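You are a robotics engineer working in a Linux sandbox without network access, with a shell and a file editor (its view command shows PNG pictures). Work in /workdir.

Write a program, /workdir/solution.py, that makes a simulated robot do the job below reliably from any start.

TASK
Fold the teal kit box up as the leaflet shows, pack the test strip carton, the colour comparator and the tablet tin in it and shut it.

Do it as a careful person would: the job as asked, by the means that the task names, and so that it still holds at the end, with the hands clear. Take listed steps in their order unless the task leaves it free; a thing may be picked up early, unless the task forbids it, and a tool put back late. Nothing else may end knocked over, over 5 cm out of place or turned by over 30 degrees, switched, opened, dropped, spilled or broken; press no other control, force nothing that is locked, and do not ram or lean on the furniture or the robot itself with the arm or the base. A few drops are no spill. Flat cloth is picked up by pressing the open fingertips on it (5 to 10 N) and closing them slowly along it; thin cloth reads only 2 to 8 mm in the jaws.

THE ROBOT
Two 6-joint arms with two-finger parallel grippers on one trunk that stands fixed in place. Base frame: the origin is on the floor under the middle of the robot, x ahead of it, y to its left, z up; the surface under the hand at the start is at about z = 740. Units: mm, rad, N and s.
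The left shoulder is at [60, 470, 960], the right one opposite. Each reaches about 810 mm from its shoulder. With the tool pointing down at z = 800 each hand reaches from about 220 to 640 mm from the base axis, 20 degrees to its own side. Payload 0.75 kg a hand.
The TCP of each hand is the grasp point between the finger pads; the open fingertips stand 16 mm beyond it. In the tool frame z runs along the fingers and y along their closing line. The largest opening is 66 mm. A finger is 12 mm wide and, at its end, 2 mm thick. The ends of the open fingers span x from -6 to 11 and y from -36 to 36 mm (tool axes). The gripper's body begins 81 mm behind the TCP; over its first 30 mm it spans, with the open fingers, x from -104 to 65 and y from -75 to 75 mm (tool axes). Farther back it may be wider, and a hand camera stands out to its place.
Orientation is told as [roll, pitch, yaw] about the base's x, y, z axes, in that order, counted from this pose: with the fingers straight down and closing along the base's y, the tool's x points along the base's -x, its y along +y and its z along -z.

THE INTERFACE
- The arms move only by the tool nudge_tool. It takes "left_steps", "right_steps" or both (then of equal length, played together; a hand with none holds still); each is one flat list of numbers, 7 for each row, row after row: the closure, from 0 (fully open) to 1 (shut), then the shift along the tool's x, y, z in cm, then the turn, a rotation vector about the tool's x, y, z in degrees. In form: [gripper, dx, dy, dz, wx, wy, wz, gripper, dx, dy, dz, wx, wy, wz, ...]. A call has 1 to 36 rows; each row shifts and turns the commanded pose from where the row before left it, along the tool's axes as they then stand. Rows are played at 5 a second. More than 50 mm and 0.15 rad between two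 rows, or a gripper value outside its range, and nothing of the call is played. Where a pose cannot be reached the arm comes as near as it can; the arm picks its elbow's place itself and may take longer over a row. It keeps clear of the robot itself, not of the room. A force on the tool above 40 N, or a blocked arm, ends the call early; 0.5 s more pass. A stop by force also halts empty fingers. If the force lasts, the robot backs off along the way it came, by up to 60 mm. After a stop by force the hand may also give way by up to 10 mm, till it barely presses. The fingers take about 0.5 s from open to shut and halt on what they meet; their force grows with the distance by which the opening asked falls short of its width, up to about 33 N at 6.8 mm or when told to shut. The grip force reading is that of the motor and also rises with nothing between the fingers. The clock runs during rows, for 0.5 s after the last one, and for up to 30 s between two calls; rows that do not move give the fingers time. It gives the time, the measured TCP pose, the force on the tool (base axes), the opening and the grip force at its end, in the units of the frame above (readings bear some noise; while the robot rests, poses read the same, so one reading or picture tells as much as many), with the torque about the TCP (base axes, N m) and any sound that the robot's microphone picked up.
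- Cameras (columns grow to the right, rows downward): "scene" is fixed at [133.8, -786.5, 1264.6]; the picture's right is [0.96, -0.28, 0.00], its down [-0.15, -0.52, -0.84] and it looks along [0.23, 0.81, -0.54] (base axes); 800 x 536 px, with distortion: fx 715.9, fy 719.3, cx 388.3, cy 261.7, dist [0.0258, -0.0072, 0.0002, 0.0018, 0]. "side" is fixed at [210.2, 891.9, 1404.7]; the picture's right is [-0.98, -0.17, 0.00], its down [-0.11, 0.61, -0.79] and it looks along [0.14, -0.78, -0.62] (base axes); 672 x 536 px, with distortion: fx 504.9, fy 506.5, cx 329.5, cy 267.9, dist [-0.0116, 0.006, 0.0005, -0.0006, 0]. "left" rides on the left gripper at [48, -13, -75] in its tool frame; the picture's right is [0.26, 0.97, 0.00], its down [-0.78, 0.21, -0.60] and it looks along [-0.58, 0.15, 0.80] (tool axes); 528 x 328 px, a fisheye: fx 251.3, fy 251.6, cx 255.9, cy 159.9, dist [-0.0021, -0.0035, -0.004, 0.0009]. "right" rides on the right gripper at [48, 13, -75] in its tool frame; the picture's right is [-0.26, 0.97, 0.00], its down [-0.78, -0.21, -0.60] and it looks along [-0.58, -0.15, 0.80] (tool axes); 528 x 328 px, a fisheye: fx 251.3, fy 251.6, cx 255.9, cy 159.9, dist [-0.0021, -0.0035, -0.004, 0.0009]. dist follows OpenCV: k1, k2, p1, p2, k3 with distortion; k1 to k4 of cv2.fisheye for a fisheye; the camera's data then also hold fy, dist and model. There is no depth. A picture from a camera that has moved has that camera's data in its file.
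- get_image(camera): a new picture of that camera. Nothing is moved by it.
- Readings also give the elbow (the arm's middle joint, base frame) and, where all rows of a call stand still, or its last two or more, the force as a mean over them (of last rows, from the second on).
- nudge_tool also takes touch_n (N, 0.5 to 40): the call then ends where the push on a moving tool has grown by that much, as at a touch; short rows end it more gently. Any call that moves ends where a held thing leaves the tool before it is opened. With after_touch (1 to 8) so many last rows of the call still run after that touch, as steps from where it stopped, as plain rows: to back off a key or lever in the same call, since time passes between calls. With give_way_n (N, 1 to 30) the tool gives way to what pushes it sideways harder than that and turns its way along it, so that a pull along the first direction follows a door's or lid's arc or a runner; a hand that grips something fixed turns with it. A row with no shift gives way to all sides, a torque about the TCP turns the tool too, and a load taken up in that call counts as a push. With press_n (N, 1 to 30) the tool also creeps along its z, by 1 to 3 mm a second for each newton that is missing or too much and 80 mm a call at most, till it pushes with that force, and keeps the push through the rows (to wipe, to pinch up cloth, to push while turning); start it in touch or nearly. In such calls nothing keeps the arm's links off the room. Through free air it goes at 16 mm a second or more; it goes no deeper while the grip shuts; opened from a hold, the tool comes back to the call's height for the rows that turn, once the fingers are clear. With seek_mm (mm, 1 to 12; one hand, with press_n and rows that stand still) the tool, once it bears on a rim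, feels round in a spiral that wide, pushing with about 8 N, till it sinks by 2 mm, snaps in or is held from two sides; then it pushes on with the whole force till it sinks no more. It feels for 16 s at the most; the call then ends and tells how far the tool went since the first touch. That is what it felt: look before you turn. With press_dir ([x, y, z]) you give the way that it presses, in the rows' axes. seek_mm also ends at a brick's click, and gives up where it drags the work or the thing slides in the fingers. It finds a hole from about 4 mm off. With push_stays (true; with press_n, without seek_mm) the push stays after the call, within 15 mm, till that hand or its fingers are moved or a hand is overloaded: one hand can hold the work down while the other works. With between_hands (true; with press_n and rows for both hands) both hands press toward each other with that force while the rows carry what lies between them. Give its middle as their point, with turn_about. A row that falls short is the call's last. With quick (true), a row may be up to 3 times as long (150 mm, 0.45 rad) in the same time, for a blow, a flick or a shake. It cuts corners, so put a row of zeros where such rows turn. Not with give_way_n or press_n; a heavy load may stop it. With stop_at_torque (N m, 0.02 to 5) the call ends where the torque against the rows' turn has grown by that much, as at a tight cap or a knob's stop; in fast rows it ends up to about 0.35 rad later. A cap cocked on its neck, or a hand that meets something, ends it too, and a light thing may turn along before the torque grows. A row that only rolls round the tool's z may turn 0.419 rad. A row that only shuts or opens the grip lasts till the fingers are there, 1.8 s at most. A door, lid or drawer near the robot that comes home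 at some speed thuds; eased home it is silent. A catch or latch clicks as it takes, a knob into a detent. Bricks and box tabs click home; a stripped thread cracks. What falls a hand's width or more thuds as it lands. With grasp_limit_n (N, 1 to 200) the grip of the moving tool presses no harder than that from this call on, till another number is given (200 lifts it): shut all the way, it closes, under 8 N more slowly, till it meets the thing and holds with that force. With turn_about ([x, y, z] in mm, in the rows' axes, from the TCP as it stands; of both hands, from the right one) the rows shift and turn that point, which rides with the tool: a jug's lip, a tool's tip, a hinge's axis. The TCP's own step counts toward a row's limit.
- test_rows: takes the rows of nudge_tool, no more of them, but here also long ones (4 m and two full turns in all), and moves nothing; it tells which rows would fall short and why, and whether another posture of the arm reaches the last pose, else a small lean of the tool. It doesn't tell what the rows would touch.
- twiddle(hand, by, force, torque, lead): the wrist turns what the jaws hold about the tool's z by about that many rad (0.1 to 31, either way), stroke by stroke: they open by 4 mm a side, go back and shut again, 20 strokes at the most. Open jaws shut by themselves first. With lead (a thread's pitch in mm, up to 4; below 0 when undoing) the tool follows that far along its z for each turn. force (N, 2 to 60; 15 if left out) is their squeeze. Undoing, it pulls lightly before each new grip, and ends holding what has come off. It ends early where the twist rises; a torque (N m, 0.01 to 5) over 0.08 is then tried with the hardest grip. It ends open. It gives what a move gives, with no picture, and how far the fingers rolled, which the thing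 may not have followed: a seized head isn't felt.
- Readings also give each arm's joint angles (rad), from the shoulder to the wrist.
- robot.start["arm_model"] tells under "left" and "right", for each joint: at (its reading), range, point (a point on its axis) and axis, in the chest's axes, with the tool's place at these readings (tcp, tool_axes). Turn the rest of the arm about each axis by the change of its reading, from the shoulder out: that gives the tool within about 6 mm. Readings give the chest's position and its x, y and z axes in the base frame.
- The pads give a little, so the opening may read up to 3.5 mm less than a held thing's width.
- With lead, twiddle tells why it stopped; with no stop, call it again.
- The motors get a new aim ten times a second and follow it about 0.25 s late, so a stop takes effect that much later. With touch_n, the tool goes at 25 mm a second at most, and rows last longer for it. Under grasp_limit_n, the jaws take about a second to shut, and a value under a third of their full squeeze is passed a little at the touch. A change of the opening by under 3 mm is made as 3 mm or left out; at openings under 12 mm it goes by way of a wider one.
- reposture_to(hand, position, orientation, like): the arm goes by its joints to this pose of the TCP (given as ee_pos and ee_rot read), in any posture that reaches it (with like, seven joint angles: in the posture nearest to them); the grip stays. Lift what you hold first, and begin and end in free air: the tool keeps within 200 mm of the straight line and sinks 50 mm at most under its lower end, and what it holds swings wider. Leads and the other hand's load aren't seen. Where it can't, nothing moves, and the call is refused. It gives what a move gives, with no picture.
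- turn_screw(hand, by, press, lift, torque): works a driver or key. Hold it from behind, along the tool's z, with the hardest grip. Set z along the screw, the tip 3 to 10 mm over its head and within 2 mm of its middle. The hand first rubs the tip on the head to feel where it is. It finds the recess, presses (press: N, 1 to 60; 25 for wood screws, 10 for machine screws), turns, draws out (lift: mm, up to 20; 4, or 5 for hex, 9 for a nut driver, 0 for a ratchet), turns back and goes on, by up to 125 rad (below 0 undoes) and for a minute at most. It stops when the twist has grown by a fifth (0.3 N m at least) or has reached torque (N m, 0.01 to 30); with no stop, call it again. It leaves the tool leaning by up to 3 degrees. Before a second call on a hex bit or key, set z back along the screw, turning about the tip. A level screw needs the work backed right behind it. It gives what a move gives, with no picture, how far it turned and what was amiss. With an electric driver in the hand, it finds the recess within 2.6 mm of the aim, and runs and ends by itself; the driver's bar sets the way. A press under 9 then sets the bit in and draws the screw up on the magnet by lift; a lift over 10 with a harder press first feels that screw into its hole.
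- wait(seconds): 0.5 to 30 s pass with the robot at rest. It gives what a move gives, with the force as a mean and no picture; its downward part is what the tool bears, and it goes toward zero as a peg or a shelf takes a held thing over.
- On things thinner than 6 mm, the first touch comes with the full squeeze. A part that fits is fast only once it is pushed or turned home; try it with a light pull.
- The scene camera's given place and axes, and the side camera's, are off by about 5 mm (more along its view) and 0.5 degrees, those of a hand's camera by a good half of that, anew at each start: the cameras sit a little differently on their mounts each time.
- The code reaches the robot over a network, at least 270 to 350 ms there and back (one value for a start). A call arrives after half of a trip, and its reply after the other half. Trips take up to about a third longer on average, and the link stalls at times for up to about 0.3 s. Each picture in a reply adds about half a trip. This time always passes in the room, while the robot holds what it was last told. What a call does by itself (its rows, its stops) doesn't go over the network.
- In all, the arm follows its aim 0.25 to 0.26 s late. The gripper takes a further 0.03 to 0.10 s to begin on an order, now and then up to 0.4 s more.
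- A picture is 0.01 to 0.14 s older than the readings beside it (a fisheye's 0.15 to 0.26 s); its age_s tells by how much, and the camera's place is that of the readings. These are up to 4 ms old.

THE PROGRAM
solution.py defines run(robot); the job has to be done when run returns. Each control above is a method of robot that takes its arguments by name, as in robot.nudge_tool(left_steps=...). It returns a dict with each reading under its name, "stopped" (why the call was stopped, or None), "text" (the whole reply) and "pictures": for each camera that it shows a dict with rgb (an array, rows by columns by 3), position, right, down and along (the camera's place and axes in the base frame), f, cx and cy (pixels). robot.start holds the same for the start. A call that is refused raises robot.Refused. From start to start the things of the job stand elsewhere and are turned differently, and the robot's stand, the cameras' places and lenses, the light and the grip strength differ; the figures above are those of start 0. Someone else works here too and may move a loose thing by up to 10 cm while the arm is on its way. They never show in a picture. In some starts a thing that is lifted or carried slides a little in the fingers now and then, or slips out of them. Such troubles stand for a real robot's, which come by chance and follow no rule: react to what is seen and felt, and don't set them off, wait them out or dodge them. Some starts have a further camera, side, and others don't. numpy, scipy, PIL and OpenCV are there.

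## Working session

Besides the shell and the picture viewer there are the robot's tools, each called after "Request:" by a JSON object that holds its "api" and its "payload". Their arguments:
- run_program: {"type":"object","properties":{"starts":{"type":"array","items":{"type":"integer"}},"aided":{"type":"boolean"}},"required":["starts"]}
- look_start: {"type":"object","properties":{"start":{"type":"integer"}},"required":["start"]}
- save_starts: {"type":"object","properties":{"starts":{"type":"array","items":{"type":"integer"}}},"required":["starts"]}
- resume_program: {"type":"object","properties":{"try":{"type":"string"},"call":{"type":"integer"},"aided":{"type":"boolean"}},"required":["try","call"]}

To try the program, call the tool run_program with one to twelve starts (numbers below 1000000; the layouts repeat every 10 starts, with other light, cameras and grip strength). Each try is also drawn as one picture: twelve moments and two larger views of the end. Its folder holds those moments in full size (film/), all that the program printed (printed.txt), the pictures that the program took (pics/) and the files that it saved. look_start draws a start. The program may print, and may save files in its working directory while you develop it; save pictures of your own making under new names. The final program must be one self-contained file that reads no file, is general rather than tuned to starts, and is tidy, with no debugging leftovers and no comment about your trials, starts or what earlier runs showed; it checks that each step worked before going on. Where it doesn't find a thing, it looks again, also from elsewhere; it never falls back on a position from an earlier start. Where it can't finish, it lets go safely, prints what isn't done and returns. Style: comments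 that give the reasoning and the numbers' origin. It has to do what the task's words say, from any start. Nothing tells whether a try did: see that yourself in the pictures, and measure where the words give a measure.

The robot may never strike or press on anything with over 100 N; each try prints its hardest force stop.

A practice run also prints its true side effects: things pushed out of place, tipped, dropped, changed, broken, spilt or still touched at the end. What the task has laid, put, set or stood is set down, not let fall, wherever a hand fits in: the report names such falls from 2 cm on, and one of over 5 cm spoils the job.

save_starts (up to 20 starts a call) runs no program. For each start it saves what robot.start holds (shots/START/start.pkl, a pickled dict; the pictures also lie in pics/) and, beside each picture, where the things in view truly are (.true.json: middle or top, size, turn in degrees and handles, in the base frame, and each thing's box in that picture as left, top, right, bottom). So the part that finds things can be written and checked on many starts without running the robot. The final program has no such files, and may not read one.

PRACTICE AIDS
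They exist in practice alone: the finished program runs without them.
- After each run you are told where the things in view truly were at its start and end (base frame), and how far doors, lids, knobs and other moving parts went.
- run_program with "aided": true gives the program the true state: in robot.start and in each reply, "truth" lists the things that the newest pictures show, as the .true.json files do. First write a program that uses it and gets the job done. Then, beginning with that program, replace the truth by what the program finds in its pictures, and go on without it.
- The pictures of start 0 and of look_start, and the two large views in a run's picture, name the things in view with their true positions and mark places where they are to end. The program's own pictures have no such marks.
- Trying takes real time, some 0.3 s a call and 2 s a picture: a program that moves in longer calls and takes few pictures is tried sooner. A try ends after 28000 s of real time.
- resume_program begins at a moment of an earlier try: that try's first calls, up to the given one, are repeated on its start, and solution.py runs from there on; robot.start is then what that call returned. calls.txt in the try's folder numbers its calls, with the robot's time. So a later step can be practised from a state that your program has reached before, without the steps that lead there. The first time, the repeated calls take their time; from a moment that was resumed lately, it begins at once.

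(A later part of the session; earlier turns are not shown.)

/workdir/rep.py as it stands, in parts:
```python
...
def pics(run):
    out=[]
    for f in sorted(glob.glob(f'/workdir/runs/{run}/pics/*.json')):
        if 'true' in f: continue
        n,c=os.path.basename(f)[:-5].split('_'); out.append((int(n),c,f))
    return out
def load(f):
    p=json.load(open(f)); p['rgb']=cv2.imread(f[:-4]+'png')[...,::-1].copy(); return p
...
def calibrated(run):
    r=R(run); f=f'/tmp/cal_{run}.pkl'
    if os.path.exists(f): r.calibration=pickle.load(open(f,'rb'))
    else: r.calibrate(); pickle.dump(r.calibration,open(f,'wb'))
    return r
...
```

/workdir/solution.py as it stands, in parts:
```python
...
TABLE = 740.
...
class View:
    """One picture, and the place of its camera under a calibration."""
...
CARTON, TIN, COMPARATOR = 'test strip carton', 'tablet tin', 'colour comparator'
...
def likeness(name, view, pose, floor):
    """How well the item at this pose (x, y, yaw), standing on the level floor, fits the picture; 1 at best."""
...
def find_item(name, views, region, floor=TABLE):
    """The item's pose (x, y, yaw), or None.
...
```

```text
truly, at the end (base frame, mm): teal kit box middle [368.0, -5.0, 741.0], turned -5.0 degrees; test strip carton middle [405.0, -34.0, 753.0], turned -4.0 degrees; teal kit box inside top [368.0, -3.0, 743.0], turned -5.0 degrees; colour comparator middle [407.0, 24.0, 754.0], turned 175.0 degrees; tablet tin middle [316.0, 0.0, 753.0], turned 22.0 degrees; teal kit box wall top middle [361.0, -83.0, 794.0], turned to 90.5 degrees (shut 90.0, open 0.0); teal kit box front wall middle [361.0, -86.0, 768.0], turned to 89.5 degrees (shut 90.0, open 0.0); teal kit box lid flap middle [362.0, -75.0, 771.0], turned to 85.6 degrees (shut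 90.0, open 0.0); teal kit box inner wall middle [361.0, -79.0, 768.0], turned to 89.9 degrees (shut 90.0, open 0.0); teal kit box right front ear middle [433.0, -89.0, 768.0], turned to 89.6 degrees (shut 90.0, open 0.0); teal kit box left front ear middle [289.0, -76.0, 768.0], turned to 89.6 degrees (shut 90.0, open 0.0); teal kit box lid middle [369.0, 3.0, 794.0], turned to 92.9 degrees (shut 90.0, open 0.0); teal kit box right lid wing middle [466.0, -9.0, 773.0], turned to 88.3 degrees (shut 90.0, open 0.0); teal kit box right side middle [470.0, -14.0, 768.0], turned to 89.4 degrees (shut 90.0, open 0.0); teal kit box left lid wing middle [271.0, 8.0, 773.0], turned to 88.1 degrees (shut 90.0, open 0.0); teal kit box left side middle [267.0, 5.0, 768.0], turned to 89.4 degrees (shut 90.0, open 0.0)
truly, parts that move: teal kit box back wall turns from 90 (shut) to 0 (open) degrees: -0 at the start, -0.3 to 90.5 on the way, 87.6 at the end; teal kit box left back ear turns from 90 (shut) to 0 (open) degrees: 0 at the start, -2.7 to 146.1 on the way, 89.5 at the end; teal kit box lid turns from 90 (shut) to 0 (open) degrees: 0 at the start, -3.6 to 92.9 on the way, 92.9 at the end; teal kit box left lid wing turns from 90 (shut) to 0 (open) degrees: 0 at the start, -0.1 to 148.2 on the way, 88.1 at the end; teal kit box left side turns from 90 (shut) to 0 (open) degrees: 0 at the start, 0 to 135.8 on the way, 89.4 at the end; teal kit box right back ear turns from 90 (shut) to 0 (open) degrees: 0 at the start, -0.4 to 148.8 on the way, 89.5 at the end; teal kit box right lid wing turns from 90 (shut) to 0 (open) degrees: 0 at the start, 0 to 149 on the way, 88.3 at the end; teal kit box lid flap turns from 90 (shut) to 0 (open) degrees: 0 at the start, -24.3 to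 113.8 on the way, 85.6 at the end

start 75: the program ran to its end; ended at 1759 s after 685 calls; force stops 0; side effects: none; picture: runs/077_start75/film.png
truly, at the start (base frame, mm): teal kit box middle [428.0, 2.0, 741.0], turned 22.0 degrees; test strip carton middle [418.0, -370.0, 750.0], turned 155.0 degrees; teal kit box inside top [428.0, 4.0, 743.0], turned 22.0 degrees; colour comparator middle [411.0, 429.0, 751.0], turned 11.0 degrees; tablet tin middle [570.0, -250.0, 750.0], turned 2.0 degrees; teal kit box left front ear middle [351.0, -146.0, 741.0], turned to -0.0 degrees (shut 90.0, open 0.0); teal kit box back wall middle [387.0, 102.0, 741.0], turned to -0.0 degrees (shut 90.0, open 0.0); teal kit box left back ear middle [269.0, 53.0, 741.0], turned to 0.0 degrees (shut 90.0, open 0.0); teal kit box wall top middle [481.0, -126.0, 741.0], turned to -0.0 degrees (shut 90.0, open 0.0); teal kit box inner wall middle [492.0, -153.0, 741.0], turned to -0.0 degrees (shut 90.0, open 0.0); teal kit box front wall middle [470.0, -98.0, 741.0], turned to -0.0 degrees (shut 90.0, open 0.0); teal kit box lid middle [348.0, 197.0, 741.0], turned to -0.0 degrees (shut 90.0, open 0.0); teal kit box left lid wing middle [238.0, 156.0, 741.0], turned to 0.0 degrees (shut 90.0, open 0.0); teal kit box left side middle [310.0, -47.0, 741.0], turned to 0.0 degrees (shut 90.0, open 0.0); teal kit box right back ear middle [506.0, 150.0, 741.0], turned to 0.0 degrees (shut 90.0, open 0.0); teal kit box right lid wing middle [456.0, 245.0, 741.0], turned to 0.0 degrees (shut 90.0, open 0.0)
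truly, at the end (base frame, mm): teal kit box middle [362.0, 1.0, 741.0], turned -5.0 degrees; test strip carton middle [397.0, -26.0, 753.0], turned 175.0 degrees; teal kit box inside top [362.0, 3.0, 743.0], turned -5.0 degrees; colour comparator middle [403.0, 30.0, 754.0], turned -6.0 degrees; tablet tin middle [308.0, 7.0, 753.0], turned 2.0 degrees; teal kit box wall top middle [355.0, -77.0, 794.0], turned to 91.4 degrees (shut 90.0, open 0.0); teal kit box lid flap middle [355.0, -69.0, 773.0], turned to 86.4 degrees (shut 90.0, open 0.0); teal kit box front wall middle [355.0, -80.0, 768.0], turned to 89.5 degrees (shut 90.0, open 0.0); teal kit box inner wall middle [355.0, -74.0, 768.0], turned to 89.0 degrees (shut 90.0, open 0.0); teal kit box right front ear middle [427.0, -83.0, 768.0], turned to 89.6 degrees (shut 90.0, open 0.0); teal kit box left front ear middle [283.0, -70.0, 768.0], turned to 89.6 degrees (shut 90.0, open 0.0); teal kit box lid middle [362.0, 8.0, 795.0], turned to 92.1 degrees (shut 90.0, open 0.0); teal kit box right lid wing middle [459.0, -4.0, 774.0], turned to 88.0 degrees (shut 90.0, open 0.0); teal kit box right side middle [463.0, -8.0, 768.0], turned to 89.4 degrees (shut 90.0, open 0.0); teal kit box left lid wing middle [265.0, 14.0, 774.0], turned to 88.2 degrees (shut 90.0, open 0.0); teal kit box left side middle [260.0, 10.0, 768.0], turned to 89.4 degrees (shut 90.0, open 0.0)
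truly, parts that move: teal kit box left front ear turns from 90 (shut) to 0 (open) degrees: -0 at the start, -3.4 to 146.7 on the way, 89.6 at the end; teal kit box back wall turns from 90 (shut) to 0 (open) degrees: -0 at the start, -0.3 to 90.5 on the way, 87.6 at the end; teal kit box left back ear turns from 90 (shut) to 0 (open) degrees: 0 at the start, -3.4 to 146 on the way, 89.5 at the end; teal kit box wall top turns from 90 (shut) to 0 (open) degrees: -0 at the start, -0 to 109.4 on the way, 91.4 at the end; teal kit box inner wall turns from 90 (shut) to 0 (open) degrees: -0 at the start, -0 to 109.1 on the way, 89 at the end; teal kit box front wall turns from 90 (shut) to 0 (open) degrees: -0 at the start, -0.1 to 90.5 on the way, 89.5 at the end; teal kit box lid turns from 90 (shut) to 0 (open) degrees: -0 at the start, -7.9 to 92.1 on the way, 92.1 at the end; teal kit box left lid wing turns from 90 (shut) to 0 (open) degrees: 0 at the start, -0.2 to 148.8 on the way, 88.2 at the end

start 76: the program ran to its end; ended at 1696 s after 644 calls; force stops 0; side effects: none; picture: runs/077_start76/film.png
truly, at the start (base frame, mm): teal kit box middle [410.0, 38.0, 741.0], turned 9.0 degrees; test strip carton middle [412.0, -226.0, 750.0], turned -16.0 degrees; teal kit box inside top [409.0, 40.0, 743.0], turned 9.0 degrees; colour comparator middle [421.0, 496.0, 751.0], turned -142.0 degrees; tablet tin middle [292.0, -171.0, 750.0], turned -179.0 degrees; teal kit box lid middle [377.0, 247.0, 741.0], turned to 0.0 degrees (shut 90.0, open 0.0); teal kit box left front ear middle [300.0, -88.0, 741.0], turned to -0.0 degrees (shut 90.0, open 0.0); teal kit box left lid wing middle [261.0, 232.0, 741.0], turned to 0.0 degrees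 (shut 90.0, open 0.0); teal kit box back wall middle [393.0, 145.0, 741.0], turned to -0.0 degrees (shut 90.0, open 0.0); teal kit box left side middle [283.0, 18.0, 741.0], turned to 0.0 degrees (shut 90.0, open 0.0); teal kit box lid flap middle [362.0, 344.0, 741.0], turned to 0.0 degrees (shut 90.0, open 0.0); teal kit box left back ear middle [267.0, 125.0, 741.0], turned to 0.0 degrees (shut 90.0, open 0.0); teal kit box right lid wing middle [493.0, 268.0, 741.0], turned to 0.0 degrees (shut 90.0, open 0.0); teal kit box front wall middle [426.0, -69.0, 741.0], turned to -0.0 degrees (shut 90.0, open 0.0); teal kit box wall top middle [431.0, -98.0, 741.0], turned to -0.0 degrees (shut 90.0, open 0.0); teal kit box inner wall middle [435.0, -127.0, 741.0], turned to -0.0 degrees (shut 90.0, open 0.0)
truly, at the end (base frame, mm): teal kit box middle [368.0, -4.0, 741.0], turned -6.0 degrees; test strip carton middle [404.0, -33.0, 753.0], turned -5.0 degrees; teal kit box inside top [369.0, -2.0, 743.0], turned -6.0 degrees; colour comparator middle [409.0, 26.0, 754.0], turned 174.0 degrees; tablet tin middle [317.0, 4.0, 753.0], turned -175.0 degrees; teal kit box wall top middle [360.0, -82.0, 794.0], turned to 91.6 degrees (shut 90.0, open 0.0); teal kit box lid flap middle [361.0, -74.0, 773.0], turned to 87.1 degrees (shut 90.0, open 0.0); teal kit box front wall middle [360.0, -86.0, 768.0], turned to 89.5 degrees (shut 90.0, open 0.0); teal kit box inner wall middle [361.0, -79.0, 768.0], turned to 88.0 degrees (shut 90.0, open 0.0); teal kit box right front ear middle [432.0, -90.0, 768.0], turned to 89.6 degrees (shut 90.0, open 0.0); teal kit box left front ear middle [288.0, -75.0, 768.0], turned to 89.6 degrees (shut 90.0, open 0.0); teal kit box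 lid middle [369.0, 3.0, 795.0], turned to 92.2 degrees (shut 90.0, open 0.0); teal kit box right lid wing middle [466.0, -11.0, 774.0], turned to 88.0 degrees (shut 90.0, open 0.0); teal kit box right side middle [470.0, -15.0, 768.0], turned to 89.4 degrees (shut 90.0, open 0.0); teal kit box left lid wing middle [272.0, 10.0, 774.0], turned to 88.0 degrees (shut 90.0, open 0.0); teal kit box left side middle [267.0, 6.0, 768.0], turned to 89.4 degrees (shut 90.0, open 0.0)
truly, parts that move: teal kit box lid turns from 90 (shut) to 0 (open) degrees: 0 at the start, -6.4 to 92.2 on the way, 92.2 at the end; teal kit box left front ear turns from 90 (shut) to 0 (open) degrees: -0 at the start, -4.1 to 147.2 on the way, 89.6 at the end; teal kit box left lid wing turns from 90 (shut) to 0 (open) degrees: 0 at the start, 0 to 147.2 on the way, 88 at the end; teal kit box back wall turns from 90 (shut) to 0 (open) degrees: -0 at the start, -1 to 90.5 on the way, 87.6 at the end; teal kit box left side turns from 90 (shut) to 0 (open) degrees: 0 at the start, 0 to 136.6 on the way, 89.4 at the end; teal kit box lid flap turns from 90 (shut) to 0 (open) degrees: 0 at the start, -23.6 to 115 on the way, 87.1 at the end; teal kit box left back ear turns from 90 (shut) to 0 (open) degrees: 0 at the start, -4 to 149 on the way, 89.4 at the end; teal kit box right lid wing turns from 90 (shut) to 0 (open) degrees: 0 at the start, 0 to 146.3 on the way, 88 at the end

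start 77: the program ran to its end; ended at 1738 s after 686 calls; force stops 0; side effects: none; picture: runs/077_start77/film.png
truly, at the start (base frame, mm): teal kit box middle [390.0, -102.0, 741.0], turned -8.0 degrees; test strip carton middle [604.0, -270.0, 750.0], turned 143.0 degrees; teal kit box inside top [390.0, -100.0, 743.0], turned -8.0 degrees; colour comparator middle [507.0, 349.0, 751.0], turned -95.0 degrees; tablet tin middle [379.0, -441.0, 750.0], turned -24.0 degrees; teal kit box left back ear middle [278.0, 23.0, 741.0], turned to 0.0 degrees (shut 90.0, open 0.0); teal kit box left lid wing middle [304.0, 127.0, 741.0], turned to 0.0 degrees (shut 90.0, open 0.0); teal kit box inner wall middle [366.0, -268.0, 741.0], turned to -0.0 degrees (shut 90.0, open 0.0); teal kit box wall top middle [370.0, -239.0, 741.0], turned to -0.0 degrees (shut 90.0, open 0.0); teal kit box front wall middle [374.0, -209.0, 741.0], turned to -0.0 degrees (shut 90.0, open 0.0); teal kit box left side middle [263.0, -84.0, 741.0], turned to 0.0 degrees (shut 90.0, open 0.0); teal kit box back wall middle [405.0, 5.0, 741.0], turned to -0.0 degrees (shut 90.0, open 0.0); teal kit box left front ear middle [248.0, -190.0, 741.0], turned to -0.0 degrees (shut 90.0, open 0.0); teal kit box lid middle [420.0, 107.0, 741.0], turned to 0.0 degrees (shut 90.0, open 0.0); teal kit box right front ear middle [501.0, -227.0, 741.0], turned to -0.0 degrees (shut 90.0, open 0.0); teal kit box lid flap middle [434.0, 205.0, 741.0], turned to 0.0 degrees (shut 90.0, open 0.0)
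truly, at the end (base frame, mm): teal kit box middle [357.0, -7.0, 741.0], turned -6.0 degrees; test strip carton middle [389.0, -37.0, 753.0], turned 175.0 degrees; teal kit box inside top [358.0, -6.0, 743.0], turned -6.0 degrees; colour comparator middle [398.0, 25.0, 754.0], turned -6.0 degrees; tablet tin middle [301.0, -5.0, 753.0], turned -18.0 degrees; teal kit box wall top middle [349.0, -85.0, 795.0], turned to 88.6 degrees (shut 90.0, open 0.0); teal kit box front wall middle [349.0, -89.0, 768.0], turned to 89.5 degrees (shut 90.0, open 0.0); teal kit box lid flap middle [350.0, -78.0, 771.0], turned to 86.0 degrees (shut 90.0, open 0.0); teal kit box inner wall middle [350.0, -82.0, 769.0], turned to 91.8 degrees (shut 90.0, open 0.0); teal kit box right front ear middle [421.0, -93.0, 768.0], turned to 89.6 degrees (shut 90.0, open 0.0); teal kit box left front ear middle [277.0, -78.0, 768.0], turned to 89.6 degrees (shut 90.0, open 0.0); teal kit box lid middle [358.0, 0.0, 794.0], turned to 92.6 degrees (shut 90.0, open 0.0); teal kit box right lid wing middle [455.0, -14.0, 774.0], turned to 88.0 degrees (shut 90.0, open 0.0); teal kit box right side middle [459.0, -18.0, 768.0], turned to 89.3 degrees (shut 90.0, open 0.0); teal kit box left lid wing middle [261.0, 7.0, 774.0], turned to 88.0 degrees (shut 90.0, open 0.0); teal kit box left side middle [256.0, 3.0, 768.0], turned to 89.3 degrees (shut 90.0, open 0.0)
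truly, parts that move: teal kit box left back ear turns from 90 (shut) to 0 (open) degrees: 0 at the start, -1.2 to 146.3 on the way, 89.7 at the end; teal kit box left lid wing turns from 90 (shut) to 0 (open) degrees: 0 at the start, 0 to 148.1 on the way, 88 at the end; teal kit box inner wall turns from 90 (shut) to 0 (open) degrees: -0 at the start, -0 to 109.3 on the way, 91.8 at the end; teal kit box wall top turns from 90 (shut) to 0 (open) degrees: -0 at the start, -0 to 96.8 on the way, 88.6 at the end; teal kit box front wall turns from 90 (shut) to 0 (open) degrees: -0 at the start, -0.1 to 91.4 on the way, 89.5 at the end; teal kit box left side turns from 90 (shut) to 0 (open) degrees: 0 at the start, 0 to 134.8 on the way, 89.3 at the end; teal kit box back wall turns from 90 (shut) to 0 (open) degrees: -0 at the start, -0.3 to 90.5 on the way, 87.8 at the end; teal kit box left front ear turns from 90 (shut) to 0 (open) degrees: -0 at the start, -1.2 to 147.4 on the way, 89.6 at the end

start 78: the program ran to its end; ended at 1735 s after 690 calls; force stops 0; side effects: none; picture: runs/077_start78/film.png
truly, at the start (base frame, mm): teal kit box middle [429.0, -91.0, 741.0], turned -1.0 degrees; test strip carton middle [409.0, -470.0, 750.0], turned -64.0 degrees; teal kit box inside top [429.0, -89.0, 743.0], turned -1.0 degrees; colour comparator middle [606.0, 281.0, 751.0], turned 107.0 degrees; tablet tin middle [365.0, -339.0, 750.0], turned 180.0 degrees; teal kit box left back ear middle [304.0, 20.0, 741.0], turned to 0.0 degrees (shut 90.0, open 0.0); teal kit box back wall middle [432.0, 18.0, 741.0], turned to -0.0 degrees (shut 90.0, open 0.0); teal kit box left side middle [301.0, -88.0, 741.0], turned to 0.0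 degrees (shut 90.0, open 0.0); teal kit box left lid wing middle [317.0, 126.0, 741.0], turned to 0.0 degrees (shut 90.0, open 0.0); teal kit box lid middle [434.0, 121.0, 741.0], turned to 0.0 degrees (shut 90.0, open 0.0); teal kit box right back ear middle [560.0, 14.0, 741.0], turned to 0.0 degrees (shut 90.0, open 0.0); teal kit box inner wall middle [426.0, -258.0, 741.0], turned to -0.0 degrees (shut 90.0, open 0.0); teal kit box left front ear middle [299.0, -195.0, 741.0], turned to -0.0 degrees (shut 90.0, open 0.0); teal kit box wall top middle [426.0, -229.0, 741.0], turned to -0.0 degrees (shut 90.0, open 0.0); teal kit box lid flap middle [436.0, 219.0, 741.0], turned to 0.0 degrees (shut 90.0, open 0.0); teal kit box front wall middle [427.0, -199.0, 741.0], turned to -0.0 degrees (shut 90.0, open 0.0)
truly, at the end (base frame, mm): teal kit box middle [367.0, -9.0, 741.0], turned -6.0 degrees; test strip carton middle [400.0, -39.0, 753.0], turned -5.0 degrees; teal kit box inside top [367.0, -7.0, 743.0], turned -6.0 degrees; colour comparator middle [408.0, 21.0, 754.0], turned 175.0 degrees; tablet tin middle [316.0, -3.0, 753.0], turned -180.0 degrees; teal kit box wall top middle [359.0, -87.0, 794.0], turned to 90.8 degrees (shut 90.0, open 0.0); teal kit box front wall middle [359.0, -90.0, 768.0], turned to 89.5 degrees (shut 90.0, open 0.0); teal kit box lid flap middle [360.0, -79.0, 771.0], turned to 85.7 degrees (shut 90.0, open 0.0); teal kit box inner wall middle [359.0, -84.0, 768.0], turned to 89.6 degrees (shut 90.0, open 0.0); teal kit box right front ear middle [431.0, -94.0, 768.0], turned to 89.6 degrees (shut 90.0, open 0.0); teal kit box left front ear middle [287.0, -80.0, 768.0], turned to 89.6 degrees (shut 90.0, open 0.0);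 teal kit box lid middle [367.0, -2.0, 794.0], turned to 92.8 degrees (shut 90.0, open 0.0); teal kit box right lid wing middle [464.0, -14.0, 773.0], turned to 88.0 degrees (shut 90.0, open 0.0); teal kit box right side middle [468.0, -19.0, 768.0], turned to 89.4 degrees (shut 90.0, open 0.0); teal kit box left lid wing middle [270.0, 5.0, 773.0], turned to 88.0 degrees (shut 90.0, open 0.0); teal kit box left side middle [265.0, 1.0, 768.0], turned to 89.4 degrees (shut 90.0, open 0.0)
truly, parts that move: teal kit box left back ear turns from 90 (shut) to 0 (open) degrees: 0 at the start, -2.4 to 145.2 on the way, 89.5 at the end; teal kit box back wall turns from 90 (shut) to 0 (open) degrees: -0 at the start, -0.3 to 90.5 on the way, 87.6 at the end; teal kit box left side turns from 90 (shut) to 0 (open) degrees: 0 at the start, 0 to 135.6 on the way, 89.4 at the end; teal kit box left lid wing turns from 90 (shut) to 0 (open) degrees: 0 at the start, -0.1 to 144.9 on the way, 88 at the end; teal kit box lid turns from 90 (shut) to 0 (open) degrees: 0 at the start, -11.2 to 92.8 on the way, 92.8 at the end; teal kit box right back ear turns from 90 (shut) to 0 (open) degrees: 0 at the start, -0.5 to 148.4 on the way, 89.5 at the end; teal kit box inner wall turns from 90 (shut) to 0 (open) degrees: -0 at the start, -1.4 to 109.2 on the way, 89.6 at the end; teal kit box left front ear turns from 90 (shut) to 0 (open) degrees: -0 at the start, -2.4 to 147 on the way, 89.6 at the end

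start 79: the program ran to its end; ended at 1677 s after 625 calls; force stops 0; side effects: none; picture: runs/077_start79/film.png
truly, at the start (base frame, mm): teal kit box middle [438.0, -37.0, 741.0], turned -8.0 degrees; test strip carton middle [481.0, -373.0, 750.0], turned 58.0 degrees; teal kit box inside top [439.0, -35.0, 743.0], turned -8.0 degrees; colour comparator middle [329.0, 403.0, 751.0], turned -85.0 degrees; tablet tin middle [360.0, -394.0, 750.0], turned -110.0 degrees; teal kit box inner wall middle [417.0, -203.0, 741.0], turned to -0.0 degrees (shut 90.0, open 0.0); teal kit box wall top middle [420.0, -174.0, 741.0], turned to -0.0 degrees (shut 90.0, open 0.0); teal kit box front wall middle [424.0, -145.0, 741.0], turned to -0.0 degrees (shut 90.0, open 0.0); teal kit box left back ear middle [326.0, 86.0, 741.0], turned to 0.0 degrees (shut 90.0, open 0.0); teal kit box right front ear middle [551.0, -161.0, 741.0], turned to -0.0 degrees (shut 90.0, open 0.0); teal kit box left side middle [311.0, -20.0, 741.0], turned to 0.0 degrees (shut 90.0, open 0.0); teal kit box back wall middle [453.0, 70.0, 741.0], turned to -0.0 degrees (shut 90.0, open 0.0); teal kit box left lid wing middle [350.0, 191.0, 741.0], turned to 0.0 degrees (shut 90.0, open 0.0); teal kit box left front ear middle [297.0, -127.0, 741.0], turned to -0.0 degrees (shut 90.0, open 0.0); teal kit box lid middle [466.0, 172.0, 741.0], turned to 0.0 degrees (shut 90.0, open 0.0); teal kit box right side middle [566.0, -54.0, 741.0], turned to 0.0 degrees (shut 90.0, open 0.0)
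truly, at the end (base frame, mm): teal kit box middle [367.0, -7.0, 741.0], turned -6.0 degrees; test strip carton middle [404.0, -36.0, 753.0], turned -6.0 degrees; teal kit box inside top [367.0, -5.0, 743.0], turned -6.0 degrees; colour comparator middle [407.0, 20.0, 754.0], turned -6.0 degrees; tablet tin middle [322.0, 0.0, 753.0], turned -110.0 degrees; teal kit box wall top middle [359.0, -85.0, 795.0], turned to 89.3 degrees (shut 90.0, open 0.0); teal kit box front wall middle [359.0, -88.0, 768.0], turned to 89.5 degrees (shut 90.0, open 0.0); teal kit box lid flap middle [360.0, -77.0, 771.0], turned to 85.7 degrees (shut 90.0, open 0.0); teal kit box inner wall middle [359.0, -82.0, 769.0], turned to 91.2 degrees (shut 90.0, open 0.0); teal kit box right front ear middle [431.0, -92.0, 768.0], turned to 89.6 degrees (shut 90.0, open 0.0); teal kit box left front ear middle [287.0, -78.0, 768.0], turned to 89.6 degrees (shut 90.0, open 0.0); teal kit box lid middle [367.0, 0.0, 794.0], turned to 92.7 degrees (shut 90.0, open 0.0); teal kit box right lid wing middle [464.0, -12.0, 774.0], turned to 88.0 degrees (shut 90.0, open 0.0); teal kit box right side middle [468.0, -17.0, 768.0], turned to 89.4 degrees (shut 90.0, open 0.0); teal kit box left lid wing middle [270.0, 6.0, 774.0], turned to 88.9 degrees (shut 90.0, open 0.0); teal kit box left side middle [265.0, 3.0, 768.0], turned to 89.4 degrees (shut 90.0, open 0.0)
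truly, parts that move: teal kit box inner wall turns from 90 (shut) to 0 (open) degrees: -0 at the start, -0.1 to 109.4 on the way, 91.2 at the end; teal kit box wall top turns from 90 (shut) to 0 (open) degrees: -0 at the start, -0.1 to 101.7 on the way, 89.3 at the end; teal kit box front wall turns from 90 (shut) to 0 (open) degrees: -0 at the start, -0 to 91 on the way, 89.5 at the end; teal kit box left back ear turns from 90 (shut) to 0 (open) degrees: 0 at the start, -0.7 to 145.5 on the way, 89.5 at the end; teal kit box right front ear turns from 90 (shut) to 0 (open) degrees: -0 at the start, -0.6 to 149.6 on the way, 89.6 at the end; teal kit box left side turns from 90 (shut) to 0 (open) degrees: 0 at the start, 0 to 134.2 on the way, 89.4 at the end; teal kit box back wall turns from 90 (shut) to 0 (open) degrees: -0 at the start, -0.1 to 90.5 on the way, 87.6 at the end; teal kit box left lid wing turns from 90 (shut) to 0 (open) degrees: 0 at the start, 0 to 150 on the way, 88.9 at the end
```

```bash
cd /workdir; cp solution.py keep/kit_1350.py; md5sum solution.py; for s in 60 70 71 72 73 74 75 76 77 78 79; do echo "$s: [$(cat runs/077_start$s/printed.txt)] $(md5sum < runs/077_start$s/solution.py | cut -c1-8)"; done; grep -v -E 's (get_image|nudge_tool|wait)$' runs/077_start71/calls.txt | head; python3 - <<'E'
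from rep import *
import util
r=calibrated('077_start60'); P=pics('077_start60')
# where the comparator is seen in the left pictures over time
last=None
for n,c,f in P:
    if c!='left' or n==0: continue
    v=View(c,load(f),r.mounts,r.calibration)
    if v.eye[1]<450: continue
    p=find_item(COMPARATOR,[v,v],(200,700,300,680))
    if p is not None: print(n,p*[1,1,57.3],round(likeness(COMPARATOR,v,p,TABLE),2))
E
```

```text
dab671f94b6b933248350dc5d8e0ffe2  solution.py
60: [] dab671f9
70: [] dab671f9
71: [] dab671f9
72: [] dab671f9
73: [] dab671f9
74: [] dab671f9
75: [] dab671f9
76: [] dab671f9
77: [] dab671f9
78: [] dab671f9
79: [] dab671f9
66 [424.  522.5 155. ] 0.91
69 [425.5 522.  155.7] 0.66
73 [424.5 522.  155. ] 0.92
76 [425.  522.  155.7] 0.69
80 [425.  522.  156.5] 0.81
558 [425.5 521.5 155. ] 0.93
560 [424.5 521.5 155. ] 0.97
562 [424.5 521.  155.7] 0.96
```

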